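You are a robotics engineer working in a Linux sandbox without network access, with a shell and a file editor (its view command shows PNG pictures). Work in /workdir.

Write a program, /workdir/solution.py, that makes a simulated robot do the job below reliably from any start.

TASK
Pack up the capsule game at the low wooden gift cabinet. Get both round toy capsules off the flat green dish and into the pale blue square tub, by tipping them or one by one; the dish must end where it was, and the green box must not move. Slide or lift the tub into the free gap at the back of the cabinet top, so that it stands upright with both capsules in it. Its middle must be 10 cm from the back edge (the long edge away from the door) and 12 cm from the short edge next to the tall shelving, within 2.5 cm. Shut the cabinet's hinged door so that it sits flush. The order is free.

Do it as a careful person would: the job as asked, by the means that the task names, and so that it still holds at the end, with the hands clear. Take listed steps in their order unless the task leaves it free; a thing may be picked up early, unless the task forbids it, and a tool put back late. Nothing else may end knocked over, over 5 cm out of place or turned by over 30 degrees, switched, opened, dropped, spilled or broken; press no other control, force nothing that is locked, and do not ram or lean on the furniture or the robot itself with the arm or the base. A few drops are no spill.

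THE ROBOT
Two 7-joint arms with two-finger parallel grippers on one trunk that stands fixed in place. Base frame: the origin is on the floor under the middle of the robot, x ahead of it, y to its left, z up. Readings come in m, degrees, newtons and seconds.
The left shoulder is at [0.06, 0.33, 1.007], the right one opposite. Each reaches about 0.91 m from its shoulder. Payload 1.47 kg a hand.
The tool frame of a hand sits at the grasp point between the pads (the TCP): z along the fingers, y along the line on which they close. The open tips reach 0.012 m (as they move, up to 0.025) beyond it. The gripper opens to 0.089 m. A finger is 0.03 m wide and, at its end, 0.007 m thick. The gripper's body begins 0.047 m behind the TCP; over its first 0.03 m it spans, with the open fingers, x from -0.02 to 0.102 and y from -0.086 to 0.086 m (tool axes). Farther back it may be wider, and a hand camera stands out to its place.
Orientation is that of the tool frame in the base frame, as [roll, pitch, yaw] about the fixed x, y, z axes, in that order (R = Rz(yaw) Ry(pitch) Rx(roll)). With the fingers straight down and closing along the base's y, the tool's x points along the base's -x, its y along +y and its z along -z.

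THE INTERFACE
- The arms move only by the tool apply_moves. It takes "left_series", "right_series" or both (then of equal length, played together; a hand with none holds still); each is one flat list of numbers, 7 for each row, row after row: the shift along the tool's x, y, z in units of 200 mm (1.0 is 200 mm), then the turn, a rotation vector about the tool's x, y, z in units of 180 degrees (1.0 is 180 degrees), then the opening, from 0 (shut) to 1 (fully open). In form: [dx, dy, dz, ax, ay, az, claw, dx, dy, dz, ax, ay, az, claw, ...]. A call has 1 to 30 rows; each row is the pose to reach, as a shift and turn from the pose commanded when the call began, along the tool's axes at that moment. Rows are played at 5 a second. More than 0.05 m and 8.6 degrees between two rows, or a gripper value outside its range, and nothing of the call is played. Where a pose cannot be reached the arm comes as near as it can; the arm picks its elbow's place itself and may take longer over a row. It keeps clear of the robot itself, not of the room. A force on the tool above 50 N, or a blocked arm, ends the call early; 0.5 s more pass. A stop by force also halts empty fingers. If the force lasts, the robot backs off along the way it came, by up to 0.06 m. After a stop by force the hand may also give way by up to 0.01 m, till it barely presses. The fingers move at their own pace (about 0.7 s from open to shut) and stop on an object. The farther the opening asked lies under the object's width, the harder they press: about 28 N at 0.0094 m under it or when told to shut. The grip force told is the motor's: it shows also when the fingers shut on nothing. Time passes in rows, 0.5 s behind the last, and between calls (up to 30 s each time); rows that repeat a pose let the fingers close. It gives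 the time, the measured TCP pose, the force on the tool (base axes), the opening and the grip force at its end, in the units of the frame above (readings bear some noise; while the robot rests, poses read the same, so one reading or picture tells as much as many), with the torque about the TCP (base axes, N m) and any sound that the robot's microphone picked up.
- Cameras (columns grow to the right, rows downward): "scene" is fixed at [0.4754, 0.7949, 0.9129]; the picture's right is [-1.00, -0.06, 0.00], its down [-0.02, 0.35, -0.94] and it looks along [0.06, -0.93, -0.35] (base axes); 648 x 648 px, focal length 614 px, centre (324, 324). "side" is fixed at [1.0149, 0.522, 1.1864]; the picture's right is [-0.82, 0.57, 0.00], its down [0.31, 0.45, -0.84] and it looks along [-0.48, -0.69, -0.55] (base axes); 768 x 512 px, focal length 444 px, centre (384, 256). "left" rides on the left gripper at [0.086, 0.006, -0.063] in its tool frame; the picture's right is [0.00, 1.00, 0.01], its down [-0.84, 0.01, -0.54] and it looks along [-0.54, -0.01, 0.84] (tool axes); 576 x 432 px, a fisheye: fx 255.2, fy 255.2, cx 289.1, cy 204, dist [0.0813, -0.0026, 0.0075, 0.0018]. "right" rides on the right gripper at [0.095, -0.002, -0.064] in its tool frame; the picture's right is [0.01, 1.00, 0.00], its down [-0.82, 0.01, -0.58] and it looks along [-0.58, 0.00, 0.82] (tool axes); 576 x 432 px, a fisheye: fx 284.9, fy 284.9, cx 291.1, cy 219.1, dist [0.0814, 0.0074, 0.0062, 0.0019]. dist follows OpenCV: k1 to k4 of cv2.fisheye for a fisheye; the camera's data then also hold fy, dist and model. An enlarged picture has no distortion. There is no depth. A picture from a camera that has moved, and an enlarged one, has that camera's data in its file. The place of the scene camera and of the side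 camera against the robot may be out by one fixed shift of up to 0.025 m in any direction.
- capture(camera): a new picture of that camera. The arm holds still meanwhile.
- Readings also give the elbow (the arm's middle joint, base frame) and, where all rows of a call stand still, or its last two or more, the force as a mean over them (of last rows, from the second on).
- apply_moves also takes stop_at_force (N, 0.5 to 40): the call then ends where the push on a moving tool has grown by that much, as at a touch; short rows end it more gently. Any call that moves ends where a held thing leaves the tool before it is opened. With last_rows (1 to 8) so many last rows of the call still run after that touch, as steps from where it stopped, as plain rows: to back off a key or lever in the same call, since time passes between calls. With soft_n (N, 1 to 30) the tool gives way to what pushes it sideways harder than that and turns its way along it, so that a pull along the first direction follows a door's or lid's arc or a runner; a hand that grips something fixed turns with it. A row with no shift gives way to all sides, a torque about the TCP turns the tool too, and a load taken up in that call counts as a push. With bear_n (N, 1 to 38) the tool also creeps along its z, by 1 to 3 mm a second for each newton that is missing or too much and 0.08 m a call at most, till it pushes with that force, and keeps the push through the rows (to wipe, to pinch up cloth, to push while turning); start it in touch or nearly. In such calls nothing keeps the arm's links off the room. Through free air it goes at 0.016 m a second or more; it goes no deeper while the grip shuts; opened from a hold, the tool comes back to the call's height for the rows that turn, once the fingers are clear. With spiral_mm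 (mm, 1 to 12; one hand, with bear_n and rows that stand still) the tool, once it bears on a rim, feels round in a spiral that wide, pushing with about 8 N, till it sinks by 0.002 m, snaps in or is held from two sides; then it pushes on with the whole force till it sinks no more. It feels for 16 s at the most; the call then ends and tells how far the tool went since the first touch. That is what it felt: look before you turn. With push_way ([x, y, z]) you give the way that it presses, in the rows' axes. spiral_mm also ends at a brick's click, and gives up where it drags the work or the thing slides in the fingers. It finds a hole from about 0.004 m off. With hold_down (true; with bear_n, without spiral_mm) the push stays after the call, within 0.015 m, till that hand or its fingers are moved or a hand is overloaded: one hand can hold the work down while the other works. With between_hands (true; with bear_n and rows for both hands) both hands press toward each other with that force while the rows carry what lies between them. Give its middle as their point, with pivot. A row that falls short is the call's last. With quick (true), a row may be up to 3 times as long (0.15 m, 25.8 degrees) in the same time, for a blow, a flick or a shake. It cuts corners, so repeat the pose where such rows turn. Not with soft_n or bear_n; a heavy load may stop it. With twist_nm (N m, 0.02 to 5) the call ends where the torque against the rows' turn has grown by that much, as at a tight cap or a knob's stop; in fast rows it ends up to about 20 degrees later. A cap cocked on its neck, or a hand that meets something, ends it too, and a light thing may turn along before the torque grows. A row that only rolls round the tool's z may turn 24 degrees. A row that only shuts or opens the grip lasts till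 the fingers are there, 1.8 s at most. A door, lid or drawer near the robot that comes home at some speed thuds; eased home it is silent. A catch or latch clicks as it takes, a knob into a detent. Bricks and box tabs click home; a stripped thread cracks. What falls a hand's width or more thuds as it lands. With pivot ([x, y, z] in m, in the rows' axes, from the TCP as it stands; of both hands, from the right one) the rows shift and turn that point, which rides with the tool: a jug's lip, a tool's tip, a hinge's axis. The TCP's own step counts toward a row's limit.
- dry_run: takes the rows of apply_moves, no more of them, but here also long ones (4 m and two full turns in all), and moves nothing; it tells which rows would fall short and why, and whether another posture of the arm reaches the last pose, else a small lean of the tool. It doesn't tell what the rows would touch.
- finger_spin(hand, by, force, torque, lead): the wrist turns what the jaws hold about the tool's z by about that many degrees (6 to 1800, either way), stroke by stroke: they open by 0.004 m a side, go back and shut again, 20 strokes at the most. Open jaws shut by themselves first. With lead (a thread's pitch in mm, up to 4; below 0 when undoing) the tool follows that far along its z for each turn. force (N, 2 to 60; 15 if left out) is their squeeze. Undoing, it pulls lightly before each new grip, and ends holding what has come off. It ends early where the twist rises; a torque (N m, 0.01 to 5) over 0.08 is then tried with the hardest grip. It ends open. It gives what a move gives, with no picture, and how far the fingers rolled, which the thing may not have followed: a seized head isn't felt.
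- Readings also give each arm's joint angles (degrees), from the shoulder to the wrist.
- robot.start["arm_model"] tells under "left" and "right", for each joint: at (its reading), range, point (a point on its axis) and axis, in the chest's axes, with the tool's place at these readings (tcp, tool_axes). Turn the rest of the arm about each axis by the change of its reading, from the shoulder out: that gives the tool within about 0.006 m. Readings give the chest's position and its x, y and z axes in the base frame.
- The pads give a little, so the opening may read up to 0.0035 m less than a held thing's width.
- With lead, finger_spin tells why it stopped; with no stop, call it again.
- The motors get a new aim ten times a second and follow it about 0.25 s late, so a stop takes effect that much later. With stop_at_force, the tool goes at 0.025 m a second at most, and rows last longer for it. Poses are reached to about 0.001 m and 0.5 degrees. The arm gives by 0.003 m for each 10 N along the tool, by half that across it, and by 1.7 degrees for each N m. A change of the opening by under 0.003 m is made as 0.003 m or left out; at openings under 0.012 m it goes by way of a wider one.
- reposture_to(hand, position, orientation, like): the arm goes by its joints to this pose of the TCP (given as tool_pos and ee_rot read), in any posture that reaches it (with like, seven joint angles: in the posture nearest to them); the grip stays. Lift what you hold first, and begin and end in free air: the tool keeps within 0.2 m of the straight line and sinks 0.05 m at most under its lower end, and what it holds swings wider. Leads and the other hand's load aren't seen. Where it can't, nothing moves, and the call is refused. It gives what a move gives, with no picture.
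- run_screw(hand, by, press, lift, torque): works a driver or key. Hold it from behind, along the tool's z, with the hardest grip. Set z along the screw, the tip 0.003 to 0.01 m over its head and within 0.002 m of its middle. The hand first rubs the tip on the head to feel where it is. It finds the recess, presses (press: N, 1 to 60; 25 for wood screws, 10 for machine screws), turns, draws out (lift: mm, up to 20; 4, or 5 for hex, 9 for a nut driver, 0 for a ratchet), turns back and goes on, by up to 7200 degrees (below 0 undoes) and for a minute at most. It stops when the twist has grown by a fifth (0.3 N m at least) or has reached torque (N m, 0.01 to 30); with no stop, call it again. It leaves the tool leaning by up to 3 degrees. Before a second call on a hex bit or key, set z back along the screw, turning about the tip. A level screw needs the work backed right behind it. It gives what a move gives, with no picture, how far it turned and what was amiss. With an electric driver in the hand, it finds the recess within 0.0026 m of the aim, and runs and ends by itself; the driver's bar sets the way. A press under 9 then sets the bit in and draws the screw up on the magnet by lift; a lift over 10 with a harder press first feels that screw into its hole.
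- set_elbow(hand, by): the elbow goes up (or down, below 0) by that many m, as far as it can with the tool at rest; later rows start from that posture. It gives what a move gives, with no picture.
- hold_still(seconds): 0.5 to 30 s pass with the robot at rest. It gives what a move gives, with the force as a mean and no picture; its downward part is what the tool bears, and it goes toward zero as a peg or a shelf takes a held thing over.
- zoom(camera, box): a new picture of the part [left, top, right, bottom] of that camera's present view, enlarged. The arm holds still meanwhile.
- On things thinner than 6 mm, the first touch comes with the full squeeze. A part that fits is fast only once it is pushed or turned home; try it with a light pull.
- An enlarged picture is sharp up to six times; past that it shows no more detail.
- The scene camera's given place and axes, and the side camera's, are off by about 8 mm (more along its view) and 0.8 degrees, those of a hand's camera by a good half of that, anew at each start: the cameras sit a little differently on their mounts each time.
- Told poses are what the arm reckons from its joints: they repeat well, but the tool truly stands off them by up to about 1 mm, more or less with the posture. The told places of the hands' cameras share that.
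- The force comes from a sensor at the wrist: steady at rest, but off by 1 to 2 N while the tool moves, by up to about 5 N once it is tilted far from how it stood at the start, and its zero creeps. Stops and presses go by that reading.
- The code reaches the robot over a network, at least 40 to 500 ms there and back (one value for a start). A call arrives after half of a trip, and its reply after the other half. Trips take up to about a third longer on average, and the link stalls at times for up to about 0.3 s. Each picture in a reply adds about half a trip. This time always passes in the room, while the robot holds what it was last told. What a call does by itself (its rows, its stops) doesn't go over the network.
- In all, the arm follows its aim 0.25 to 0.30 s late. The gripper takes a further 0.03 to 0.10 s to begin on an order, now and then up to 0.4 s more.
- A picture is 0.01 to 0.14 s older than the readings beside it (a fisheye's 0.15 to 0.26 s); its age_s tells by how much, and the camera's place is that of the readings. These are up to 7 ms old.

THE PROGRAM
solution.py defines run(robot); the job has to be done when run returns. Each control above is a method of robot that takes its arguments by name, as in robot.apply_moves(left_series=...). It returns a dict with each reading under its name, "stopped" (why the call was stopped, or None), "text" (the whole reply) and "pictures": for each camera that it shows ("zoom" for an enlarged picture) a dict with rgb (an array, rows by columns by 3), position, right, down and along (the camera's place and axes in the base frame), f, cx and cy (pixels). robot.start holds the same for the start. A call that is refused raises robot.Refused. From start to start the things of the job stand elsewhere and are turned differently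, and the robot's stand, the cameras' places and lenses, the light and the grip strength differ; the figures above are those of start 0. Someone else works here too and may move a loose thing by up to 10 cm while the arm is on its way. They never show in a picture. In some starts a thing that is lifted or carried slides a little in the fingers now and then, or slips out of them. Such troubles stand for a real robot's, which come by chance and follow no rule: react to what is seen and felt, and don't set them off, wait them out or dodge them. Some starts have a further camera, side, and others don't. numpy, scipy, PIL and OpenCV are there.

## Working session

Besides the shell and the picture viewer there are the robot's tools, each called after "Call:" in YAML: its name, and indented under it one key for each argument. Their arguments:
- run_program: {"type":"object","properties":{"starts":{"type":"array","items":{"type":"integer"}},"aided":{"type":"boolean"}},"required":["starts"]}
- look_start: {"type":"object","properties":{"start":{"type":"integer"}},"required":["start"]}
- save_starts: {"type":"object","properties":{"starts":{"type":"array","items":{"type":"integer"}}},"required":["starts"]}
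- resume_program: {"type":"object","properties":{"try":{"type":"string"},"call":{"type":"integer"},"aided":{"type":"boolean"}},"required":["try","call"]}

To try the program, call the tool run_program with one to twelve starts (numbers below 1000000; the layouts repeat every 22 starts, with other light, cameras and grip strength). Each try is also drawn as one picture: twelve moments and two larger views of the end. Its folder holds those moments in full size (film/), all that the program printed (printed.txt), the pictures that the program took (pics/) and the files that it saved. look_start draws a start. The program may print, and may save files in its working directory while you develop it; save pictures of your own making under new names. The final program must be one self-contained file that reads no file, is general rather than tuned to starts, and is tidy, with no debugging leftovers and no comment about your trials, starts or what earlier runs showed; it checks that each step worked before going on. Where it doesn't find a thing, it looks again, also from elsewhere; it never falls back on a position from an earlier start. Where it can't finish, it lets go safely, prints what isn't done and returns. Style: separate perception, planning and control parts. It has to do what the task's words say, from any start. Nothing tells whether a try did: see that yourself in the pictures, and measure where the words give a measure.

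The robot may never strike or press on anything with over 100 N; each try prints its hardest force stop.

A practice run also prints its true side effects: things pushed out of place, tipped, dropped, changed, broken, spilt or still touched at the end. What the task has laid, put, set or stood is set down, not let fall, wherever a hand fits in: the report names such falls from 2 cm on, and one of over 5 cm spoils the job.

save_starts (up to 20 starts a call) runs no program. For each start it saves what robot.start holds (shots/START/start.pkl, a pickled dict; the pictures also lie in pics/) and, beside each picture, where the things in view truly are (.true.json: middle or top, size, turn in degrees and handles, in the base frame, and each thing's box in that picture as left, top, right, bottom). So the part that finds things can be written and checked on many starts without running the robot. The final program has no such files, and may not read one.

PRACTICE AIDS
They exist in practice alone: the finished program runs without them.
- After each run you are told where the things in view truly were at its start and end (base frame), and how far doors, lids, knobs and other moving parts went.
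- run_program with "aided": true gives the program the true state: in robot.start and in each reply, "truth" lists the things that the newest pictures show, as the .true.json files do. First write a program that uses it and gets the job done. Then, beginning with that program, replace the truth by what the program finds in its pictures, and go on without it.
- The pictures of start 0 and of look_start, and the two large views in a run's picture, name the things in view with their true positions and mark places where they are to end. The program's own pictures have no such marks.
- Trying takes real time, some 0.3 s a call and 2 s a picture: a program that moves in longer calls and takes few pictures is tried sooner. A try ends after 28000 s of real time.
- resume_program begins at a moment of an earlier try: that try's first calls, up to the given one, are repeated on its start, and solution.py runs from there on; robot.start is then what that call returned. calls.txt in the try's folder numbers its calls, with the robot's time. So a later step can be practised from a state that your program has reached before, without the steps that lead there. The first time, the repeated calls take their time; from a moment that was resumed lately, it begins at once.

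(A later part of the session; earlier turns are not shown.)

Call:
run_program:
  starts: [0,1,2,3,5,8,9,11,15,19,20,22]
  aided: true

```text
start 0: the program ran to its end; ended at 125 s after 71 calls; force stops 0; side effects: none; picture: runs/004_start0/film.png
truly, at the start (base frame, m): toy capsule middle [0.397, -0.741, 0.65], turned -112.0 degrees; ice tub middle [0.57, -0.63, 0.657], turned -50.0 degrees; toy capsule middle [0.462, -0.708, 0.65], turned 128.0 degrees; gift cabinet top top [0.68, -0.651, 0.622], turned -142.0 degrees; gift cabinet door middle [0.627, -0.081, 0.318], turned to 93.9 degrees (shut 0.0, open 105.0); takings dish middle [0.435, -0.73, 0.632], turned -142.0 degrees
truly, at the end (base frame, m): toy capsule middle [0.562, -0.789, 0.65], turned -23.0 degrees; ice tub middle [0.577, -0.809, 0.657], turned -52.0 degrees; toy capsule middle [0.596, -0.833, 0.65], turned -141.0 degrees; gift cabinet top top [0.68, -0.651, 0.622], turned -142.0 degrees; gift cabinet door middle [0.573, -0.518, 0.318], turned to -0.0 degrees (shut 0.0, open 105.0); takings dish middle [0.435, -0.73, 0.632], turned -142.0 degrees; matcha wafers box middle [0.747, -0.521, 0.682], turned -141.0 degrees
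truly, parts that move: gift cabinet door turns from 0 (shut) to 105 (open) degrees: 93.9 at the start, -0 to 93.9 on the way, -0 at the end
 [0.627, -0.081, 0.318], 93.9, None), ('dish', [0.435, -0.73, 0.632], -142.0, 0)]
 right 86.9 [0.4496, -0.4004, 0.9493] F [-0.1, 0.1, 0.1] w 0.0883 0.0 q [-66.6, -22.2, 51.9, 133.4, 19.7, 61.6, -26.4]  
 left 90.3 [0.5853, 0.1068, 0.7236] F [0.0, -0.2, -0.2] w 0.0 21.9 q [15.2, 40.2, 8.5, 103.3, -9.2, 37.2, 29.2]  
 left 91.6 [0.5842, 0.1058, 0.6064] F [-0.1, -0.3, -0.3] w 0.0 23.0 q [17.4, 56.6, 5.8, 97.1, -10.8, 27.0, 30.3]  
door left 95.1 [0.4026, -0.0597, 0.6068] F [0.1, -0.1, -0.2] w 0.0 22.6 q [44.5, 50.6, 3.5, 110.7, -8.7, 19.0, 54.6]  
 left 96.7 [0.4175, -0.0378, 0.6058] F [0.1, -0.2, 0.0] w 0.0 23.2 q [41.6, 50.2, 3.5, 112.0, -9.0, 18.1, 52.0]  
 left 98.5 [0.4168, -0.0366, 0.8068] F [0.1, -0.3, -0.1] w 0.0 22.7 q [38.2, 21.0, 7.9, 118.5, -4.4, 40.7, 48.6]  
 left 101.5 [0.4495, 0.4004, 0.9489] F [0.0, -0.1, -0.1] w 0.0 22.9 q [8.3, -13.6, -17.6, 133.7, -4.6, 59.2, -6.8]  
look right 103.8 [0.4856, -0.5653, 0.9095] F [-0.7, -0.3, 0.0] w 0.0883 0.0 q [-103.8, -12.6, 77.0, 137.0, 7.0, 28.0, 21.1]  
   truth [('sule', [0.562, -0.789, 0.65], -23.0, 0), (' tub', [0.577, -0.809, 0.657], -52.0, 0), ('sule', [0.596, -0.833, 0.65], -141.0, 0), ('door', [0.538, -0.183, 0.318], 68.0, None), ('dish', [0.435, -0.73, 0.632], -142.0, 0)]
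door [70. 68.]
 right 107.5 [0.4011, -0.0224, 0.7209] F [-0.5, 0.2, -0.1] w 0.0 20.2 q [-88.4, -38.1, 132.8, 127.0, 50.0, 36.0, 59.2]  
 right 108.7 [0.4005, -0.0226, 0.6078] F [-0.1, 0.1, 0.2] w 0.0 20.1 q [-100.5, -53.8, 148.5, 118.7, 66.1, 27.5, 48.1]  
door right 115.3 [0.3532, -0.5426, 0.6072] F [-0.2, -0.1, 0.0] w 0.0 20.4 q [-131.3, -79.4, 124.6, 140.8, 122.0, 51.5, -48.6]  
shut right 121.0 [0.4009, -0.6184, 0.6069] F [-0.8, 0.9, 0.5] w 0.0 20.4 q [-143.6, -86.3, 119.7, 127.8, 118.5, 54.4, -48.4] stopped in row 25 (right hand): the force on the tool changed by as much as was asked; the heard: click
shut at -0.19752026833097047
 right 122.0 [0.3726, -0.5855, 0.607] F [-0.4, 0.1, -0.2] w 0.0 20.2 q [-136.9, -83.9, 122.5, 135.4, 123.0, 52.4, -50.1]  
 right 123.6 [0.3722, -0.5861, 0.8073] F [0.4, 0.2, 0.0] w 0.0888 0.0 q [-123.0, -69.4, 88.7, 147.2, 87.7, 61.4, -40.5]  
look right 125.0 [0.4765, -0.6821, 0.8353] F [0.1, 0.1, 0.0] w 0.0888 0.1 q [-136.9, -75.4, 95.3, 130.4, 107.0, 49.2, -45.3]  
   truth [('sule', [0.562, -0.789, 0.65], -23.0, 0), (' tub', [0.577, -0.809, 0.657], -52.0, 0), ('sule', [0.596, -0.833, 0.65], -141.0, 0), ('door', [0.573, -0.518, 0.318], -0.0, None), ('dish', [0.435, -0.73, 0.632], -142.0, 0)]

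start 1: the program ran to its end; ended at 135 s after 71 calls; force stops 0; side effects: none; picture: runs/004_start1/film.png
truly, at the start (base frame, m): toy capsule middle [0.642, -0.541, 0.645], turned 160.0 degrees; ice tub middle [0.806, -0.392, 0.652], turned 133.0 degrees; toy capsule middle [0.677, -0.473, 0.645], turned 136.0 degrees; gift cabinet top top [0.821, -0.454, 0.618], turned -134.0 degrees; gift cabinet door middle [0.688, 0.099, 0.313], turned to 92.5 degrees (shut 0.0, open 105.0); takings dish middle [0.653, -0.499, 0.627], turned -134.0 degrees
truly, at the end (base frame, m): toy capsule middle [0.722, -0.61, 0.645], turned -112.0 degrees; ice tub middle [0.742, -0.625, 0.652], turned 136.0 degrees; toy capsule middle [0.759, -0.636, 0.644], turned -130.0 degrees; gift cabinet top top [0.821, -0.454, 0.618], turned -134.0 degrees; gift cabinet door middle [0.698, -0.337, 0.313], turned to -0.0 degrees (shut 0.0, open 105.0); takings dish middle [0.653, -0.499, 0.627], turned -134.0 degrees; matcha wafers box middle [0.935, -0.249, 0.677], turned -133.0 degrees
truly, parts that move: gift cabinet door turns from 0 (shut) to 105 (open) degrees: 92.5 at the start, -0 to 92.5 on the way, -0 at the end
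 -130.0, 39), ('door', [0.688, 0.099, 0.313], 92.5, None), ('dish', [0.653, -0.499, 0.627], -134.0, 0)]
 right 94.4 [0.4494, -0.3988, 0.9493] F [-0.3, 0.2, -0.1] w 0.0888 0.0 q [-17.8, -13.5, 7.4, 134.1, 2.1, 58.8, -11.6]  
 left 97.5 [0.6139, 0.2757, 0.7183] F [-0.3, -0.4, -0.1] w 0.0 16.0 q [1.9, 38.4, 3.9, 107.3, -4.7, 34.3, 8.8]  
 left 98.9 [0.6141, 0.2757, 0.6029] F [-0.5, 0.1, 0.4] w 0.0 16.9 q [2.5, 55.4, 2.9, 100.4, -5.2, 24.7, 8.8]  
door left 104.7 [0.4261, -0.0522, 0.6019] F [-0.4, -0.3, 0.1] w 0.0 15.8 q [46.8, 52.3, -0.5, 108.1, 1.1, 19.3, 45.5]  
 left 106.4 [0.4271, -0.0262, 0.6028] F [-0.6, 0.1, -0.1] w 0.0 15.3 q [44.7, 50.4, -0.5, 112.4, 0.9, 17.0, 43.7]  
 left 108.0 [0.4273, -0.0258, 0.8028] F [-0.1, 0.2, 0.2] w 0.0 16.2 q [44.9, 21.0, -0.8, 118.9, 0.4, 39.7, 44.0]  
 left 111.1 [0.4493, 0.3998, 0.9515] F [0.1, -0.4, -0.1] w 0.0 16.1 q [16.1, -14.8, -24.7, 133.6, -7.0, 59.7, -4.3]  
look right 114.0 [0.6162, -0.3962, 0.9053] F [-0.2, 0.3, -0.2] w 0.0888 0.1 q [-17.3, 12.3, 14.5, 117.6, -26.3, 38.0, 59.5]  
   truth [('sule', [0.722, -0.61, 0.645], -112.0, 6), (' tub', [0.742, -0.625, 0.652], 136.0, 0), ('sule', [0.759, -0.636, 0.644], -130.0, 39), ('door', [0.6, -0.099, 0.313], 50.5, None), ('dish', [0.653, -0.499, 0.627], -134.0, 0)]
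door [52.  50.5]
 right 117.2 [0.4075, -0.0159, 0.7165] F [0.0, 0.3, 0.1] w 0.0 17.2 q [15.2, 30.6, 25.2, 126.9, -28.2, 28.2, 106.8]  
 right 118.5 [0.4075, -0.0137, 0.6028] F [0.6, -0.3, 0.3] w 0.0 16.7 q [24.1, 48.8, 13.5, 119.3, -39.5, 16.0, 115.6]  
door right 124.2 [0.4856, -0.3912, 0.6015] F [0.1, 0.1, 0.1] w 0.0 17.2 q [7.3, 47.5, -20.7, 130.0, -56.9, -9.5, 95.1]  
shut right 129.8 [0.541, -0.4566, 0.6016] F [-0.8, 1.0, 0.1] w 0.0 17.4 q [-10.6, 50.0, -9.6, 117.9, -61.0, -0.7, 88.8] stopped in row 25 (right hand): the force on the tool changed by as much as was asked; the heard: click
shut at -0.19960903233162883
 right 131.5 [0.5115, -0.433, 0.6047] F [0.0, 0.0, -0.4] w 0.0 17.0 q [4.5, 49.8, -22.9, 124.3, -62.9, -9.6, 98.8]  
 right 133.3 [0.5092, -0.4332, 0.804] F [0.2, 0.0, -0.2] w 0.0888 0.0 q [-26.3, 9.5, 13.4, 140.3, -30.9, 19.7, 59.2]  
look right 134.9 [0.6239, -0.513, 0.8312] F [-0.3, -0.1, 0.0] w 0.0888 0.0 q [-17.3, 22.7, -1.7, 119.7, -68.4, 14.3, 89.3]  
   truth [('sule', [0.722, -0.61, 0.645], -112.0, 6), (' tub', [0.742, -0.625, 0.652], 136.0, 0), ('sule', [0.759, -0.636, 0.644], -130.0, 39), ('door', [0.698, -0.337, 0.313], -0.0, None), ('dish', [0.653, -0.499, 0.627], -134.0, 0)]

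start 2: the program ran to its end; ended at 134 s after 72 calls; force stops 0; side effects: none; picture: runs/004_start2/film.png
truly, at the start (base frame, m): toy capsule middle [0.603, -0.409, 0.651], turned 133.0 degrees; ice tub middle [0.793, -0.285, 0.659], turned -58.0 degrees; toy capsule middle [0.654, -0.361, 0.651], turned 133.0 degrees; gift cabinet top top [0.793, -0.354, 0.624], turned -137.0 degrees; gift cabinet door middle [0.717, 0.229, 0.319], turned to 100.0 degrees (shut 0.0, open 105.0); bath salts pouch middle [0.568, -0.93, 0.874], turned -149.0 degrees; tissues box middle [0.528, -0.967, 1.084], turned -136.0 degrees; tissues box middle [0.528, -0.967, 1.144], turned -136.0 degrees; bath salts pouch middle [0.471, -1.061, 0.874], turned -120.0 degrees; bath salts pouch middle [0.324, -1.115, 0.874], turned -137.0 degrees
truly, at the end (base frame, m): toy capsule middle [0.867, -0.316, 0.65], turned -132.0 degrees; ice tub middle [0.868, -0.334, 0.659], turned -59.0 degrees; toy capsule middle [0.909, -0.338, 0.649], turned -62.0 degrees; gift cabinet top top [0.793, -0.354, 0.624], turned -137.0 degrees; gift cabinet door middle [0.675, -0.231, 0.319], turned to -0.0 degrees (shut 0.0, open 105.0); takings dish middle [0.628, -0.385, 0.634], turned -137.0 degrees; matcha wafers box middle [0.922, -0.149, 0.684], turned -136.0 degrees
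truly, parts that move: gift cabinet door turns from 0 (shut) to 105 (open) degrees: 100 at the start, -0 to 100 on the way, -0 at the end
4517, -0.4011, 0.9505] F [0.0, 0.2, 0.1] w 0.0889 0.2 q [2.9, -12.8, -12.6, 133.0, -2.9, 59.7, -8.0]  
 left 94.7 [0.6789, 0.4166, 0.7242] F [-0.1, -0.1, 0.5] w 0.0 18.6 q [-8.4, 48.5, 0.5, 87.1, -0.5, 44.5, -7.7]  
 left 96.1 [0.6768, 0.4173, 0.6081] F [-0.1, 0.0, 0.1] w 0.0 19.0 q [-8.3, 63.7, 0.4, 80.9, -0.6, 35.4, -7.8]  
door left 102.7 [0.4142, 0.0467, 0.6092] F [0.0, 0.1, -0.1] w 0.0 18.5 q [42.3, 44.4, -2.3, 125.6, 8.7, 10.2, 32.1]  
door left 104.5 [0.4098, -0.0481, 0.6091] F [0.0, 0.0, 0.2] w 0.0 18.5 q [51.9, 49.9, -3.9, 111.7, 9.1, 18.9, 40.7]  
 left 105.3 [0.4065, -0.0206, 0.6096] F [-0.1, -0.2, 0.1] w 0.0 18.2 q [49.6, 47.6, -3.2, 117.1, 9.2, 15.5, 38.4]  
 left 107.3 [0.4069, -0.0199, 0.8096] F [-0.3, 0.1, 0.1] w 0.0 18.6 q [53.2, 17.6, -8.1, 123.0, 3.8, 39.4, 42.5]  
 left 111.2 [0.4493, 0.3986, 0.9496] F [0.0, 0.1, 0.4] w 0.0 19.0 q [27.5, -16.2, -35.2, 133.6, -10.5, 60.1, -1.4]  
look right 114.0 [0.5908, -0.2858, 0.9107] F [-0.6, 0.3, 0.2] w 0.0889 0.1 q [9.9, 8.8, 0.0, 119.9, -25.1, 42.9, 74.1]  
   truth [('sule', [0.867, -0.316, 0.65], -132.0, 39), (' tub', [0.868, -0.334, 0.659], -59.0, 0), ('sule', [0.909, -0.338, 0.649], -62.0, 73), ('door', [0.591, -0.062, 0.319], 36.4, None), ('dish', [0.628, -0.385, 0.634], -137.0, 0)]
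door [38.  36.4]
 right 116.8 [0.3841, -0.0157, 0.7248] F [-0.3, -0.2, 0.0] w 0.0 16.3 q [28.5, 24.7, 14.2, 132.1, -13.8, 24.5, 100.9]  
 right 118.1 [0.3858, -0.016, 0.6089] F [-0.1, 0.0, -0.2] w 0.0 15.8 q [36.2, 44.6, 5.0, 125.2, -19.0, 11.2, 105.3]  
door right 122.7 [0.4578, -0.2739, 0.6087] F [-0.3, 0.2, 0.2] w 0.0 15.8 q [26.6, 43.5, -18.6, 138.3, -30.8, -6.9, 91.6]  
shut right 128.4 [0.5122, -0.3457, 0.6086] F [-0.9, 0.9, 0.0] w 0.0 16.0 q [17.9, 46.9, -19.8, 130.3, -32.3, -5.1, 84.7] stopped in row 26 (right hand): the force on the tool changed by as much as was asked; the heard: click
shut at -0.1975753752289887
 right 130.3 [0.4838, -0.3144, 0.6097] F [-0.7, 0.4, 0.2] w 0.0 15.9 q [28.8, 46.6, -24.6, 136.0, -29.2, -8.9, 88.7]  
 right 132.3 [0.4828, -0.3155, 0.8093] F [-0.6, 0.2, -0.1] w 0.0889 0.1 q [25.8, 3.8, -21.3, 145.4, -26.7, 23.8, 75.4]  
look right 133.7 [0.5937, -0.4023, 0.8376] F [-0.9, 0.7, -0.2] w 0.0889 0.1 q [26.5, 17.0, -32.4, 129.7, -56.7, 17.6, 96.3]  
   truth [('sule', [0.867, -0.316, 0.65], -132.0, 39), (' tub', [0.868, -0.334, 0.659], -59.0, 0), ('sule', [0.909, -0.338, 0.649], -62.0, 73), ('door', [0.675, -0.231, 0.319], -0.0, None), ('dish', [0.628, -0.385, 0.634], -137.0, 0)]

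start 3: the program ran to its end; ended at 142 s after 72 calls; force stops 0; side effects: none; picture: runs/004_start3/film.png
truly, at the start (base frame, m): toy capsule middle [0.582, -0.45, 0.643], turned -131.0 degrees; ice tub middle [0.737, -0.284, 0.651], turned 139.0 degrees; toy capsule middle [0.627, -0.391, 0.643], turned 134.0 degrees; gift cabinet top top [0.822, -0.293, 0.616], turned -131.0 degrees; gift cabinet door middle [0.672, 0.262, 0.311], turned to 95.0 degrees (shut 0.0, open 105.0); takings dish middle [0.596, -0.414, 0.626], turned -131.0 degrees
truly, at the end (base frame, m): toy capsule middle [0.732, -0.45, 0.643], turned -40.0 degrees; ice tub middle [0.751, -0.466, 0.651], turned 139.0 degrees; toy capsule middle [0.772, -0.487, 0.643], turned -136.0 degrees; gift cabinet top top [0.822, -0.293, 0.616], turned -131.0 degrees; gift cabinet door middle [0.693, -0.182, 0.311], turned to -0.0 degrees (shut 0.0, open 105.0); takings dish middle [0.596, -0.414, 0.626], turned -131.0 degrees; matcha wafers box middle [0.866, -0.152, 0.676], turned -130.0 degrees
truly, parts that move: gift cabinet door turns from 0 (shut) to 105 (open) degrees: 95 at the start, -0 to 95 on the way, -0 at the end
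2] F [0.1, 0.0, -0.5] w 0.0888 0.0 q [-21.9, -13.1, 11.2, 133.7, 3.2, 59.1, -12.3]  
 left 100.5 [0.5955, 0.4362, 0.7157] F [-0.4, -0.2, -0.4] w 0.0 22.8 q [-10.4, 37.3, -0.8, 110.0, 0.6, 32.8, -11.4]  
 left 101.8 [0.5964, 0.4375, 0.6017] F [-0.2, -0.1, 0.0] w 0.0 22.5 q [-11.3, 54.3, 0.0, 103.2, 0.9, 22.5, -12.5]  
door left 108.5 [0.4067, 0.0421, 0.6002] F [0.2, -0.3, 0.1] w 0.0 23.0 q [45.4, 45.9, -3.5, 125.1, 14.4, 9.4, 29.0]  
door left 110.4 [0.4156, -0.0463, 0.6013] F [-0.3, -0.1, 0.0] w 0.0 23.0 q [53.4, 51.6, -5.7, 110.3, 13.9, 18.9, 36.7]  
 left 111.5 [0.4086, -0.0183, 0.601] F [-0.1, -0.1, 0.0] w 0.0 22.9 q [51.4, 49.3, -4.8, 116.1, 14.2, 15.2, 34.5]  
 left 113.2 [0.4085, -0.0179, 0.8009] F [-0.5, -0.3, -0.5] w 0.0 23.0 q [56.9, 19.0, -12.2, 123.1, 6.5, 38.4, 40.2]  
 left 117.1 [0.4516, 0.399, 0.9487] F [-0.3, 0.0, -0.3] w 0.0 22.9 q [31.5, -16.2, -38.9, 133.0, -11.6, 60.3, -0.5]  
look right 120.0 [0.6138, -0.2467, 0.9033] F [-0.4, -0.6, -0.6] w 0.0888 0.1 q [-11.0, 15.3, 26.0, 114.0, -33.3, 45.0, 76.8]  
   truth [('sule', [0.732, -0.45, 0.643], -40.0, 0), (' tub', [0.751, -0.466, 0.651], 139.0, 0), ('sule', [0.772, -0.487, 0.643], -136.0, 0), ('door', [0.597, -0.035, 0.311], 33.9, None), ('dish', [0.596, -0.414, 0.626], -131.0, 0)]
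door [36.  33.9]
 right 123.0 [0.3865, -0.0224, 0.7161] F [0.1, 0.4, -0.4] w 0.0 19.3 q [9.4, 29.8, 30.9, 130.8, -33.9, 27.4, 108.7]  
 right 125.1 [0.3876, -0.0205, 0.6016] F [0.1, -0.1, -0.4] w 0.0 18.8 q [22.0, 48.2, 15.2, 122.3, -47.1, 15.3, 119.3]  
door right 130.0 [0.4856, -0.2492, 0.6014] F [0.0, -0.6, -0.3] w 0.0 18.8 q [14.7, 45.4, -8.7, 127.0, -62.7, 2.1, 112.5]  
shut right 135.6 [0.5437, -0.3104, 0.6007] F [-0.3, 0.0, -0.2] w 0.0 18.5 q [5.7, 48.7, -7.2, 119.0, -62.5, 4.7, 104.1] stopped in row 25 (right hand): the force on the tool changed by as much as was asked; the heard: click
shut at -0.19862024907156262
 right 136.5 [0.5126, -0.2906, 0.6014] F [-0.3, -0.9, -0.3] w 0.0 19.0 q [19.1, 48.3, -18.0, 123.7, -68.3, -2.2, 117.9]  
 right 139.2 [0.513, -0.2885, 0.7999] F [-0.1, -0.5, -0.3] w 0.0888 0.1 q [-2.9, 9.9, 9.6, 139.3, -33.2, 23.7, 77.5]  
look right 141.6 [0.6263, -0.3626, 0.8299] F [-0.3, -0.7, -1.2] w 0.0888 0.1 q [3.2, 19.9, -4.0, 122.7, -66.1, 22.8, 99.7]  
   truth [('sule', [0.732, -0.45, 0.643], -40.0, 0), (' tub', [0.751, -0.466, 0.651], 139.0, 0), ('sule', [0.772, -0.487, 0.643], -136.0, 0), ('door', [0.693, -0.182, 0.311], -0.0, None), ('dish', [0.596, -0.414, 0.626], -131.0, 0)]

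start 5: the program ran to its end; ended at 127 s after 72 calls; force stops 0; side effects: none; picture: runs/004_start5/film.png
truly, at the start (base frame, m): toy capsule middle [0.613, -0.404, 0.649], turned 140.0 degrees; ice tub middle [0.743, -0.236, 0.657], turned -111.0 degrees; toy capsule middle [0.651, -0.341, 0.649], turned -5.0 degrees; gift cabinet top top [0.846, -0.265, 0.622], turned -130.0 degrees; gift cabinet door middle [0.677, 0.281, 0.317], turned to 93.5 degrees (shut 0.0, open 105.0); takings dish middle [0.636, -0.377, 0.632], turned -130.0 degrees
truly, at the end (base frame, m): toy capsule middle [0.745, -0.424, 0.647], turned -123.0 degrees; ice tub middle [0.775, -0.438, 0.657], turned -130.0 degrees; toy capsule middle [0.79, -0.461, 0.647], turned 49.0 degrees; gift cabinet top top [0.846, -0.265, 0.622], turned -130.0 degrees; gift cabinet door middle [0.715, -0.157, 0.317], turned to -0.0 degrees (shut 0.0, open 105.0); takings dish middle [0.636, -0.377, 0.632], turned -130.0 degrees; matcha wafers box middle [0.899, -0.108, 0.682], turned -129.0 degrees
truly, parts that move: gift cabinet door turns from 0 (shut) to 105 (open) degrees: 93.5 at the start, -0 to 93.5 on the way, -0 at the end
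87.0 [0.4505, -0.3996, 0.949] F [0.0, 0.0, -0.2] w 0.0888 0.1 q [-14.5, -12.7, 4.1, 133.4, 1.2, 59.4, -11.4]  
 left 89.2 [0.5939, 0.4537, 0.7218] F [0.4, 0.3, 0.5] w 0.0 18.9 q [-12.3, 36.7, -0.8, 109.6, 1.0, 33.7, -13.9]  
 left 90.5 [0.5942, 0.4538, 0.6069] F [-0.3, 0.0, 0.1] w 0.0 18.6 q [-12.5, 53.6, -0.5, 103.3, 1.2, 23.1, -14.0]  
door left 97.1 [0.4241, 0.042, 0.6061] F [0.5, 0.0, 0.2] w 0.0 18.4 q [43.9, 45.9, -3.7, 122.9, 13.4, 11.5, 28.1]  
door left 98.9 [0.4385, -0.0491, 0.6066] F [-0.2, 0.2, 0.0] w 0.0 18.9 q [51.8, 52.6, -6.0, 106.2, 12.7, 22.0, 36.6]  
 left 99.8 [0.4305, -0.0221, 0.6069] F [0.0, 0.0, 0.0] w 0.0 19.5 q [50.0, 50.0, -5.3, 112.3, 13.0, 18.4, 34.4]  
 left 101.5 [0.4295, -0.0219, 0.8068] F [0.2, 0.1, 0.2] w 0.0 19.0 q [54.7, 21.1, -11.4, 118.6, 6.2, 41.0, 39.5]  
 left 104.5 [0.4497, 0.399, 0.9517] F [-0.3, 0.1, 0.0] w 0.0 19.2 q [30.1, -16.6, -37.6, 133.0, -11.5, 60.8, -0.4]  
look right 107.3 [0.6382, -0.2236, 0.9092] F [0.1, -0.1, 0.0] w 0.0888 0.1 q [1.8, 18.9, 14.9, 106.9, -30.1, 46.9, 74.9]  
   truth [('sule', [0.745, -0.424, 0.647], -123.0, 73), (' tub', [0.775, -0.438, 0.657], -130.0, 0), ('sule', [0.79, -0.461, 0.647], 49.0, 107), ('door', [0.618, -0.024, 0.317], 31.5, None), ('dish', [0.636, -0.377, 0.632], -130.0, 0)]
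door [33.  31.5]
 right 110.5 [0.4078, -0.0208, 0.7224] F [0.1, 0.0, 0.0] w 0.0 22.5 q [15.7, 28.7, 24.1, 128.2, -25.1, 27.6, 99.5]  
 right 111.8 [0.4076, -0.0221, 0.6065] F [0.1, -0.1, -0.1] w 0.0 23.0 q [26.1, 47.1, 11.2, 121.2, -33.6, 14.8, 106.3]  
door right 116.4 [0.5041, -0.2266, 0.6067] F [0.0, -0.1, 0.0] w 0.0 22.5 q [17.7, 45.4, -7.5, 125.9, -44.6, 3.7, 97.4]  
shut right 122.2 [0.568, -0.2891, 0.6077] F [-0.5, 0.6, 0.3] w 0.0 22.3 q [11.1, 49.3, -8.6, 117.0, -46.7, 5.5, 91.8] stopped in row 26 (right hand): the force on the tool changed by as much as was asked; the heard: click
shut at -0.1974691737936303
 right 123.3 [0.5329, -0.265, 0.6066] F [0.0, 0.2, -0.1] w 0.0 22.1 q [21.0, 47.9, -15.1, 123.1, -47.6, 1.0, 99.8]  
 right 124.9 [0.5314, -0.2653, 0.8063] F [0.0, 0.0, -0.5] w 0.0888 0.0 q [6.9, 12.0, 3.0, 134.7, -28.8, 26.1, 75.4]  
look right 127.0 [0.6538, -0.3375, 0.8353] F [0.3, -0.4, 0.1] w 0.0888 0.0 q [10.3, 23.3, -8.4, 117.3, -57.6, 23.5, 93.9]  
   truth [('sule', [0.745, -0.424, 0.647], -123.0, 73), (' tub', [0.775, -0.438, 0.657], -130.0, 0), ('sule', [0.79, -0.461, 0.647], 49.0, 107), ('door', [0.715, -0.157, 0.317], -0.0, None), ('dish', [0.636, -0.377, 0.632], -130.0, 0)]

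start 8: the program ran to its end; ended at 158 s after 72 calls; force stops 0; side effects: none; picture: runs/004_start8/film.png
truly, at the start (base frame, m): toy capsule middle [0.575, -0.446, 0.656], turned -21.0 degrees; ice tub middle [0.728, -0.281, 0.664], turned 136.0 degrees; toy capsule middle [0.607, -0.379, 0.656], turned 136.0 degrees; gift cabinet top top [0.802, -0.305, 0.629], turned -134.0 degrees; gift cabinet door middle [0.684, 0.263, 0.324], turned to 97.0 degrees (shut 0.0, open 105.0); takings dish middle [0.583, -0.404, 0.639], turned -134.0 degrees; matcha wafers box middle [0.864, -0.154, 0.689], turned -133.0 degrees
truly, at the end (base frame, m): toy capsule middle [0.704, -0.457, 0.656], turned 69.0 degrees; ice tub middle [0.723, -0.476, 0.664], turned 136.0 degrees; toy capsule middle [0.744, -0.495, 0.656], turned -134.0 degrees; gift cabinet top top [0.802, -0.305, 0.629], turned -134.0 degrees; gift cabinet door middle [0.678, -0.189, 0.324], turned to -0.0 degrees (shut 0.0, open 105.0); takings dish middle [0.583, -0.404, 0.639], turned -134.0 degrees; matcha wafers box middle [0.864, -0.154, 0.689], turned -133.0 degrees
truly, parts that move: gift cabinet door turns from 0 (shut) to 105 (open) degrees: 97 at the start, -0 to 97 on the way, -0 at the end
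4013, 0.9482] F [0.2, -0.1, -0.3] w 0.0889 0.0 q [-24.7, -13.1, 13.5, 133.8, 3.9, 58.7, -13.8]  
 left 111.9 [0.6255, 0.4445, 0.73] F [0.2, -0.3, -0.6] w 0.0 19.4 q [-8.8, 40.0, -2.9, 101.8, 3.0, 38.3, -13.3]  
 left 113.6 [0.6263, 0.445, 0.614] F [0.3, -0.3, -0.4] w 0.0 18.6 q [-9.6, 56.2, -2.0, 95.7, 3.5, 28.2, -13.7]  
door left 121.3 [0.3991, 0.0497, 0.6124] F [0.5, -0.1, -0.3] w 0.0 19.7 q [45.7, 42.9, -3.6, 128.5, 15.8, 8.9, 27.1]  
door left 123.5 [0.4085, -0.0459, 0.6144] F [0.2, -0.1, -0.2] w 0.0 18.7 q [55.1, 49.0, -6.6, 112.6, 15.1, 19.2, 36.6]  
 left 124.9 [0.4017, -0.0182, 0.6139] F [-0.2, -0.1, -0.8] w 0.0 19.1 q [53.0, 46.7, -5.7, 118.3, 15.5, 15.6, 34.3]  
 left 127.8 [0.4022, -0.019, 0.8138] F [0.2, -0.1, -0.4] w 0.0 19.4 q [59.2, 16.9, -13.9, 123.6, 6.1, 40.1, 41.3]  
 left 131.1 [0.4489, 0.401, 0.9495] F [0.1, -0.4, -0.8] w 0.0 18.8 q [36.5, -18.4, -43.6, 133.4, -14.3, 60.8, 1.5]  
look right 134.2 [0.5969, -0.2484, 0.9164] F [0.2, -0.4, 0.0] w 0.0889 0.1 q [-13.5, 11.9, 29.0, 116.0, -31.6, 47.3, 78.6]  
   truth [('sule', [0.704, -0.457, 0.656], 69.0, 0), (' tub', [0.723, -0.476, 0.664], 136.0, 0), ('sule', [0.744, -0.495, 0.656], -134.0, 0), ('door', [0.589, -0.04, 0.324], 33.4, None), ('dish', [0.583, -0.404, 0.639], -134.0, 0)]
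door [35.  33.4]
 right 138.4 [0.3807, -0.0161, 0.7284] F [0.1, -0.3, -0.1] w 0.0 22.3 q [5.7, 29.1, 35.9, 131.0, -35.4, 29.6, 113.9]  
 right 139.9 [0.3801, -0.015, 0.6139] F [-0.1, 0.1, 0.0] w 0.0 21.8 q [19.0, 46.9, 19.3, 123.1, -50.8, 18.2, 125.8]  
door right 145.8 [0.4644, -0.2438, 0.6135] F [0.3, -0.4, -0.2] w 0.0 21.7 q [11.4, 41.7, -4.5, 130.2, -71.1, 5.6, 122.9]  
shut right 151.9 [0.5216, -0.3114, 0.6132] F [-0.5, 0.7, -0.1] w 0.0 22.7 q [5.8, 45.1, -7.7, 123.2, -70.6, 4.5, 114.7] stopped in row 26 (right hand): the force on the tool changed by as much as was asked; the heard: click
shut at -0.1972570664440202
 right 153.2 [0.4909, -0.2848, 0.6148] F [0.6, -0.1, -0.2] w 0.0 21.6 q [16.2, 43.5, -13.5, 127.1, -76.7, 3.1, 127.8]  
 right 155.3 [0.4905, -0.2845, 0.8141] F [-0.1, -0.2, -0.5] w 0.0889 0.0 q [-2.7, 4.7, 11.3, 142.6, -30.9, 26.8, 79.7]  
look right 157.2 [0.6041, -0.3651, 0.8423] F [0.1, -0.3, -0.3] w 0.0889 0.0 q [-0.3, 15.3, 0.5, 126.6, -65.9, 26.3, 102.4]  
   truth [('sule', [0.704, -0.457, 0.656], 69.0, 0), (' tub', [0.723, -0.476, 0.664], 136.0, 0), ('sule', [0.744, -0.495, 0.656], -134.0, 0), ('door', [0.678, -0.189, 0.324], -0.0, None), ('dish', [0.583, -0.404, 0.639], -134.0, 0)]

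start 9: the program ran to its end; ended at 132 s after 71 calls; force stops 0; side effects: none; picture: runs/004_start9/film.png
truly, at the start (base frame, m): toy capsule middle [0.653, -0.472, 0.653], turned 139.0 degrees; ice tub middle [0.823, -0.314, 0.66], turned -122.0 degrees; toy capsule middle [0.701, -0.412, 0.653], turned 102.0 degrees; gift cabinet top top [0.836, -0.398, 0.625], turned -131.0 degrees; gift cabinet door middle [0.66, 0.133, 0.32], turned to 89.2 degrees (shut 0.0, open 105.0); takings dish middle [0.676, -0.446, 0.635], turned -131.0 degrees
truly, at the end (base frame, m): toy capsule middle [0.743, -0.556, 0.653], turned -131.0 degrees; ice tub middle [0.764, -0.571, 0.66], turned -131.0 degrees; toy capsule middle [0.783, -0.578, 0.651], turned -159.0 degrees; gift cabinet top top [0.836, -0.398, 0.625], turned -131.0 degrees; gift cabinet door middle [0.706, -0.288, 0.32], turned to -0.0 degrees (shut 0.0, open 105.0); takings dish middle [0.676, -0.446, 0.635], turned -131.0 degrees; matcha wafers box middle [0.943, -0.181, 0.685], turned -130.0 degrees
truly, parts that move: gift cabinet door turns from 0 (shut) to 105 (open) degrees: 89.2 at the start, -0 to 89.2 on the way, -0 at the end
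651], -159.0, 73), ('door', [0.66, 0.133, 0.32], 89.2, None), ('dish', [0.676, -0.446, 0.635], -131.0, 0)]
 right 95.1 [0.4511, -0.3997, 0.9495] F [-0.1, 0.3, 0.0] w 0.0888 0.1 q [2.9, -13.0, -12.5, 133.4, -2.9, 59.3, -7.9]  
 left 97.1 [0.5688, 0.3016, 0.7252] F [0.1, -0.3, -0.1] w 0.0 23.0 q [-1.0, 31.2, 4.2, 119.1, -4.7, 29.9, 6.6]  
 left 98.5 [0.5676, 0.3011, 0.6095] F [0.2, -0.5, -0.4] w 0.0 22.6 q [-0.1, 49.1, 2.7, 113.3, -5.7, 17.8, 7.1]  
door left 104.2 [0.4162, -0.0496, 0.609] F [0.2, 0.1, 0.0] w 0.0 22.9 q [48.5, 50.3, -1.4, 110.4, 2.2, 19.4, 45.6]  
 left 105.2 [0.4149, -0.0231, 0.61] F [-0.1, 0.2, -0.3] w 0.0 22.9 q [46.3, 48.2, -1.1, 115.3, 2.1, 16.5, 43.6]  
 left 107.2 [0.415, -0.0226, 0.8105] F [-0.4, -0.4, 0.2] w 0.0 22.9 q [47.0, 18.6, -2.2, 120.9, 0.7, 40.4, 44.4]  
 left 110.2 [0.4496, 0.401, 0.949] F [-0.2, -0.3, -0.1] w 0.0 22.9 q [18.4, -14.7, -27.0, 133.7, -7.8, 59.4, -3.9]  
look right 112.4 [0.6292, -0.3502, 0.9121] F [-1.1, -0.4, 0.1] w 0.0888 0.1 q [8.2, 13.2, -7.1, 115.1, -18.9, 38.4, 55.8]  
   truth [('sule', [0.743, -0.556, 0.653], -131.0, 6), (' tub', [0.764, -0.571, 0.66], -131.0, 0), ('sule', [0.783, -0.578, 0.651], -159.0, 73), ('door', [0.596, -0.08, 0.32], 45.8, None), ('dish', [0.676, -0.446, 0.635], -131.0, 0)]
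door [48.  45.8]
 right 115.8 [0.3947, -0.0225, 0.7237] F [0.4, -0.2, -0.1] w 0.0 22.0 q [32.0, 24.9, 9.7, 131.4, -10.1, 24.5, 91.3]  
 right 117.2 [0.3929, -0.0221, 0.6104] F [-0.4, 0.3, 0.4] w 0.0 22.8 q [37.3, 44.3, 3.5, 125.5, -13.6, 10.7, 94.4]  
door right 121.9 [0.4968, -0.3515, 0.609] F [-1.1, 0.0, 0.6] w 0.0 22.4 q [12.4, 45.1, -15.7, 134.0, -25.4, -7.7, 68.0]  
shut right 127.7 [0.5555, -0.4185, 0.6097] F [-1.4, 0.2, 0.5] w 0.0 23.3 q [0.6, 48.9, -12.7, 121.9, -31.9, -2.6, 66.1] stopped in row 26 (right hand): the force on the tool changed by as much as was asked; the heard: click
shut at -0.19824682715818218
 right 128.9 [0.5234, -0.3924, 0.6105] F [-1.2, -0.5, 0.1] w 0.0 22.5 q [10.6, 47.7, -19.2, 129.5, -30.1, -8.7, 70.2]  
 right 130.5 [0.5214, -0.3923, 0.8094] F [-0.6, -0.6, -0.2] w 0.0888 0.1 q [0.1, 9.1, -6.7, 139.5, -22.3, 20.4, 54.8]  
look right 132.1 [0.6431, -0.4676, 0.8393] F [-2.3, -1.6, 0.0] w 0.0888 0.0 q [7.3, 23.7, -22.2, 120.4, -52.8, 10.5, 80.5]  
   truth [('sule', [0.743, -0.556, 0.653], -131.0, 6), (' tub', [0.764, -0.571, 0.66], -131.0, 0), ('sule', [0.783, -0.578, 0.651], -159.0, 73), ('door', [0.706, -0.288, 0.32], -0.0, None), ('dish', [0.676, -0.446, 0.635], -131.0, 0)]

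start 11: the program ran to its end; ended at 140 s after 72 calls; force stops 0; side effects: none; picture: runs/004_start11/film.png
truly, at the start (base frame, m): toy capsule middle [0.628, -0.335, 0.656], turned 140.0 degrees; ice tub middle [0.757, -0.173, 0.664], turned 129.0 degrees; toy capsule middle [0.673, -0.282, 0.656], turned 140.0 degrees; gift cabinet top top [0.816, -0.253, 0.629], turned -130.0 degrees; gift cabinet door middle [0.675, 0.318, 0.324], turned to 100.0 degrees (shut 0.0, open 105.0)
truly, at the end (base frame, m): toy capsule middle [0.8, -0.184, 0.655], turned -131.0 degrees; ice tub middle [0.817, -0.186, 0.664], turned 135.0 degrees; toy capsule middle [0.841, -0.206, 0.655], turned -130.0 degrees; gift cabinet top top [0.816, -0.253, 0.629], turned -130.0 degrees; gift cabinet door middle [0.685, -0.144, 0.324], turned to -0.0 degrees (shut 0.0, open 105.0); takings dish middle [0.651, -0.308, 0.639], turned -130.0 degrees; matcha wafers box middle [0.916, -0.042, 0.689], turned -129.0 degrees
truly, parts that move: gift cabinet door turns from 0 (shut) to 105 (open) degrees: 100 at the start, -0 to 100 on the way, -0 at the end
0.3981, 0.9498] F [-0.1, 0.0, 0.4] w 0.0888 0.0 q [-9.4, -13.1, -0.5, 133.7, -0.1, 59.2, -9.4]  
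 left 99.6 [0.6116, 0.4971, 0.7295] F [0.5, -0.4, 0.1] w 0.0 22.6 q [-14.5, 40.0, -2.6, 101.7, 2.7, 38.6, -18.8]  
 left 101.1 [0.6117, 0.4972, 0.6134] F [0.5, 0.1, -0.4] w 0.0 23.1 q [-14.8, 56.0, -2.0, 96.4, 3.2, 27.4, -18.6]  
door left 108.5 [0.3943, 0.0566, 0.614] F [0.3, -0.1, 0.1] w 0.0 23.8 q [46.0, 42.1, -3.6, 130.3, 18.9, 7.7, 24.3]  
door left 110.5 [0.414, -0.0451, 0.6137] F [0.2, 0.0, 0.1] w 0.0 22.7 q [56.1, 49.6, -8.0, 111.7, 17.2, 19.8, 34.5]  
 left 111.4 [0.4048, -0.0192, 0.6144] F [1.6, 0.3, -0.5] w 0.0 23.0 q [54.3, 47.1, -7.0, 117.3, 17.8, 16.8, 32.6]  
 left 114.0 [0.4051, -0.0204, 0.814] F [0.2, -0.1, 0.0] w 0.0 22.9 q [61.2, 17.6, -16.1, 122.7, 7.1, 40.6, 40.4]  
 left 117.8 [0.4494, 0.4003, 0.9497] F [0.2, -0.1, -0.1] w 0.0 22.5 q [38.2, -18.8, -44.9, 133.3, -15.3, 61.0, 2.5]  
look right 120.0 [0.6072, -0.2083, 0.9151] F [0.2, -0.1, 0.0] w 0.0888 0.0 q [4.1, 13.8, 14.4, 112.7, -28.4, 46.5, 76.0]  
   truth [('sule', [0.8, -0.184, 0.655], -131.0, 41), (' tub', [0.817, -0.186, 0.664], 135.0, 0), ('sule', [0.841, -0.206, 0.655], -130.0, 39), ('door', [0.593, -0.019, 0.324], 29.8, None), ('dish', [0.651, -0.308, 0.639], -130.0, 0)]
door [32.  29.8]
 right 123.4 [0.3831, -0.0263, 0.7299] F [0.5, -0.3, 0.1] w 0.0 22.7 q [15.9, 24.7, 25.0, 133.3, -23.2, 26.0, 99.9]  
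 right 124.6 [0.3843, -0.0253, 0.6141] F [0.3, -0.2, 0.3] w 0.0 22.9 q [27.3, 44.2, 10.8, 125.9, -36.4, 12.9, 110.7]  
door right 128.2 [0.4771, -0.2148, 0.6146] F [0.0, -0.2, 0.3] w 0.0 22.4 q [21.0, 42.4, -8.8, 130.2, -48.8, 3.0, 103.5]  
shut right 134.0 [0.5364, -0.2756, 0.6139] F [-0.4, -0.3, 0.7] w 0.0 22.8 q [14.9, 46.1, -10.9, 123.0, -48.9, 3.0, 96.5] stopped in row 26 (right hand): the force on the tool changed by as much as was asked; the heard: click
shut at -0.19965902631715043
 right 134.8 [0.5063, -0.2548, 0.6135] F [-0.6, -0.2, -0.7] w 0.0 22.8 q [28.2, 46.0, -20.3, 128.1, -50.3, -2.1, 105.6]  
 right 137.4 [0.5074, -0.2549, 0.814] F [0.0, -0.1, 0.2] w 0.0888 0.0 q [12.2, 7.6, -0.1, 139.0, -28.2, 26.5, 76.8]  
look right 139.6 [0.6214, -0.3254, 0.8417] F [-0.1, -0.3, 0.1] w 0.0888 0.0 q [15.6, 18.1, -11.9, 123.8, -59.8, 23.9, 98.0]  
   truth [('sule', [0.8, -0.184, 0.655], -131.0, 41), (' tub', [0.817, -0.186, 0.664], 135.0, 0), ('sule', [0.841, -0.206, 0.655], -130.0, 39), ('door', [0.685, -0.144, 0.324], -0.0, None), ('dish', [0.651, -0.308, 0.639], -130.0, 0)]

start 15: the program ran to its end; ended at 141 s after 71 calls; force stops 0; side effects: none; picture: runs/004_start15/film.png
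truly, at the start (base frame, m): toy capsule middle [0.617, -0.505, 0.646], turned -101.0 degrees; ice tub middle [0.798, -0.334, 0.654], turned 135.0 degrees; toy capsule middle [0.686, -0.461, 0.646], turned 162.0 degrees; gift cabinet top top [0.866, -0.356, 0.619], turned -128.0 degrees; gift cabinet door middle [0.668, 0.168, 0.314], turned to 89.7 degrees (shut 0.0, open 105.0); takings dish middle [0.654, -0.481, 0.629], turned -128.0 degrees
truly, at the end (base frame, m): toy capsule middle [0.786, -0.521, 0.646], turned -13.0 degrees; ice tub middle [0.804, -0.533, 0.654], turned 142.0 degrees; toy capsule middle [0.823, -0.554, 0.645], turned -101.0 degrees; gift cabinet top top [0.866, -0.356, 0.619], turned -128.0 degrees; gift cabinet door middle [0.731, -0.252, 0.314], turned to -0.0 degrees (shut 0.0, open 105.0); takings dish middle [0.654, -0.481, 0.629], turned -128.0 degrees; matcha wafers box middle [0.908, -0.205, 0.679], turned -127.0 degrees
truly, parts that move: gift cabinet door turns from 0 (shut) to 105 (open) degrees: 89.7 at the start, -0 to 89.7 on the way, -0 at the end
-101.0, 39), ('door', [0.668, 0.168, 0.314], 89.7, None), ('dish', [0.654, -0.481, 0.629], -128.0, 0)]
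 right 100.9 [0.4513, -0.4001, 0.9482] F [0.0, -0.3, 0.2] w 0.0884 0.0 q [-14.1, -12.6, 3.5, 133.6, 1.3, 58.9, -11.3]  
 left 103.2 [0.5679, 0.3314, 0.7187] F [-0.3, -0.2, -0.1] w 0.0 16.0 q [-2.6, 31.8, 2.4, 119.5, -3.1, 28.6, 2.0]  
 left 104.7 [0.5668, 0.3303, 0.6034] F [-0.4, 0.1, -0.1] w 0.0 16.0 q [-1.6, 49.9, 1.3, 113.1, -3.5, 17.3, 2.9]  
door left 110.4 [0.4325, -0.0472, 0.6064] F [-0.2, 0.2, -0.1] w 0.0 16.1 q [47.6, 51.7, -1.9, 108.1, 5.1, 20.1, 41.5]  
 left 111.5 [0.4289, -0.0204, 0.6039] F [-0.1, -0.3, 0.0] w 0.0 16.0 q [45.5, 49.9, -1.5, 113.1, 5.2, 16.7, 39.5]  
 left 113.5 [0.4282, -0.021, 0.8037] F [-0.4, 0.0, -0.3] w 0.0 16.0 q [47.2, 20.6, -3.8, 119.5, 2.6, 39.7, 41.6]  
 left 116.6 [0.4504, 0.3997, 0.9514] F [-0.4, -0.3, 0.1] w 0.0 16.4 q [21.6, -14.9, -30.1, 133.0, -7.9, 60.3, -3.8]  
look right 119.5 [0.6552, -0.32, 0.9053] F [0.6, 0.2, 0.2] w 0.0884 0.1 q [-5.4, 18.5, 10.8, 108.8, -26.6, 41.0, 60.6]  
   truth [('sule', [0.786, -0.521, 0.646], -13.0, 0), (' tub', [0.804, -0.533, 0.654], 142.0, 0), ('sule', [0.823, -0.554, 0.645], -101.0, 39), ('door', [0.614, -0.062, 0.314], 43.4, None), ('dish', [0.654, -0.481, 0.629], -128.0, 0)]
door [46.  43.4]
 right 123.5 [0.4091, -0.0245, 0.7213] F [0.2, -0.4, 0.3] w 0.0 14.6 q [18.7, 28.0, 20.6, 128.9, -21.0, 26.2, 94.3]  
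 right 125.7 [0.4075, -0.0246, 0.6036] F [-0.2, -0.1, 0.2] w 0.0 14.7 q [27.9, 47.1, 9.3, 121.7, -31.6, 13.5, 103.3]  
door right 130.6 [0.5274, -0.3298, 0.6034] F [0.4, 0.4, 0.1] w 0.0 14.7 q [6.5, 47.2, -10.3, 124.6, -47.2, -0.7, 85.0]  
shut right 136.4 [0.5883, -0.3891, 0.6042] F [-0.4, 0.7, 0.3] w 0.0 14.3 q [-3.6, 51.6, -6.1, 113.6, -45.1, 3.6, 75.9] stopped in row 25 (right hand): the force on the tool changed by as much as was asked; the heard: click
shut at -0.19845219144330734
 right 137.3 [0.5562, -0.3691, 0.6041] F [-0.4, -0.1, 0.2] w 0.0 14.2 q [6.5, 50.0, -14.6, 120.6, -46.5, -3.2, 83.0]  
 right 139.4 [0.5554, -0.3671, 0.8035] F [0.4, -0.2, 0.3] w 0.0888 0.1 q [-11.6, 14.6, 8.0, 132.8, -28.2, 22.0, 59.1]  
look right 141.0 [0.6764, -0.436, 0.8321] F [0.1, 0.4, 0.4] w 0.0888 0.1 q [-2.2, 27.4, -8.0, 113.4, -57.1, 15.4, 82.0]  
   truth [('sule', [0.786, -0.521, 0.646], -13.0, 0), (' tub', [0.804, -0.533, 0.654], 142.0, 0), ('sule', [0.823, -0.554, 0.645], -101.0, 39), ('door', [0.731, -0.252, 0.314], -0.0, None), ('dish', [0.654, -0.481, 0.629], -128.0, 0)]

start 19: the program ran to its end; ended at 131 s after 71 calls; force stops 0; side effects: none; picture: runs/004_start19/film.png
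truly, at the start (base frame, m): toy capsule middle [0.463, -0.589, 0.656], turned 6.0 degrees; ice tub middle [0.638, -0.425, 0.664], turned 50.0 degrees; toy capsule middle [0.535, -0.548, 0.656], turned 133.0 degrees; gift cabinet top top [0.737, -0.481, 0.629], turned -137.0 degrees; gift cabinet door middle [0.614, 0.062, 0.324], turned to 88.5 degrees (shut 0.0, open 105.0)
truly, at the end (base frame, m): toy capsule middle [0.629, -0.629, 0.656], turned 98.0 degrees; ice tub middle [0.647, -0.648, 0.664], turned 43.0 degrees; toy capsule middle [0.664, -0.668, 0.656], turned -137.0 degrees; gift cabinet top top [0.737, -0.481, 0.629], turned -137.0 degrees; gift cabinet door middle [0.619, -0.358, 0.324], turned to -0.0 degrees (shut 0.0, open 105.0); takings dish middle [0.509, -0.572, 0.639], turned -137.0 degrees; matcha wafers box middle [0.802, -0.336, 0.689], turned -136.0 degrees
truly, parts that move: gift cabinet door turns from 0 (shut) to 105 (open) degrees: 88.5 at the start, -0 to 88.5 on the way, -0 at the end
, -137.0, 0), ('door', [0.614, 0.062, 0.324], 88.5, None), ('dish', [0.509, -0.572, 0.639], -137.0, 0)]
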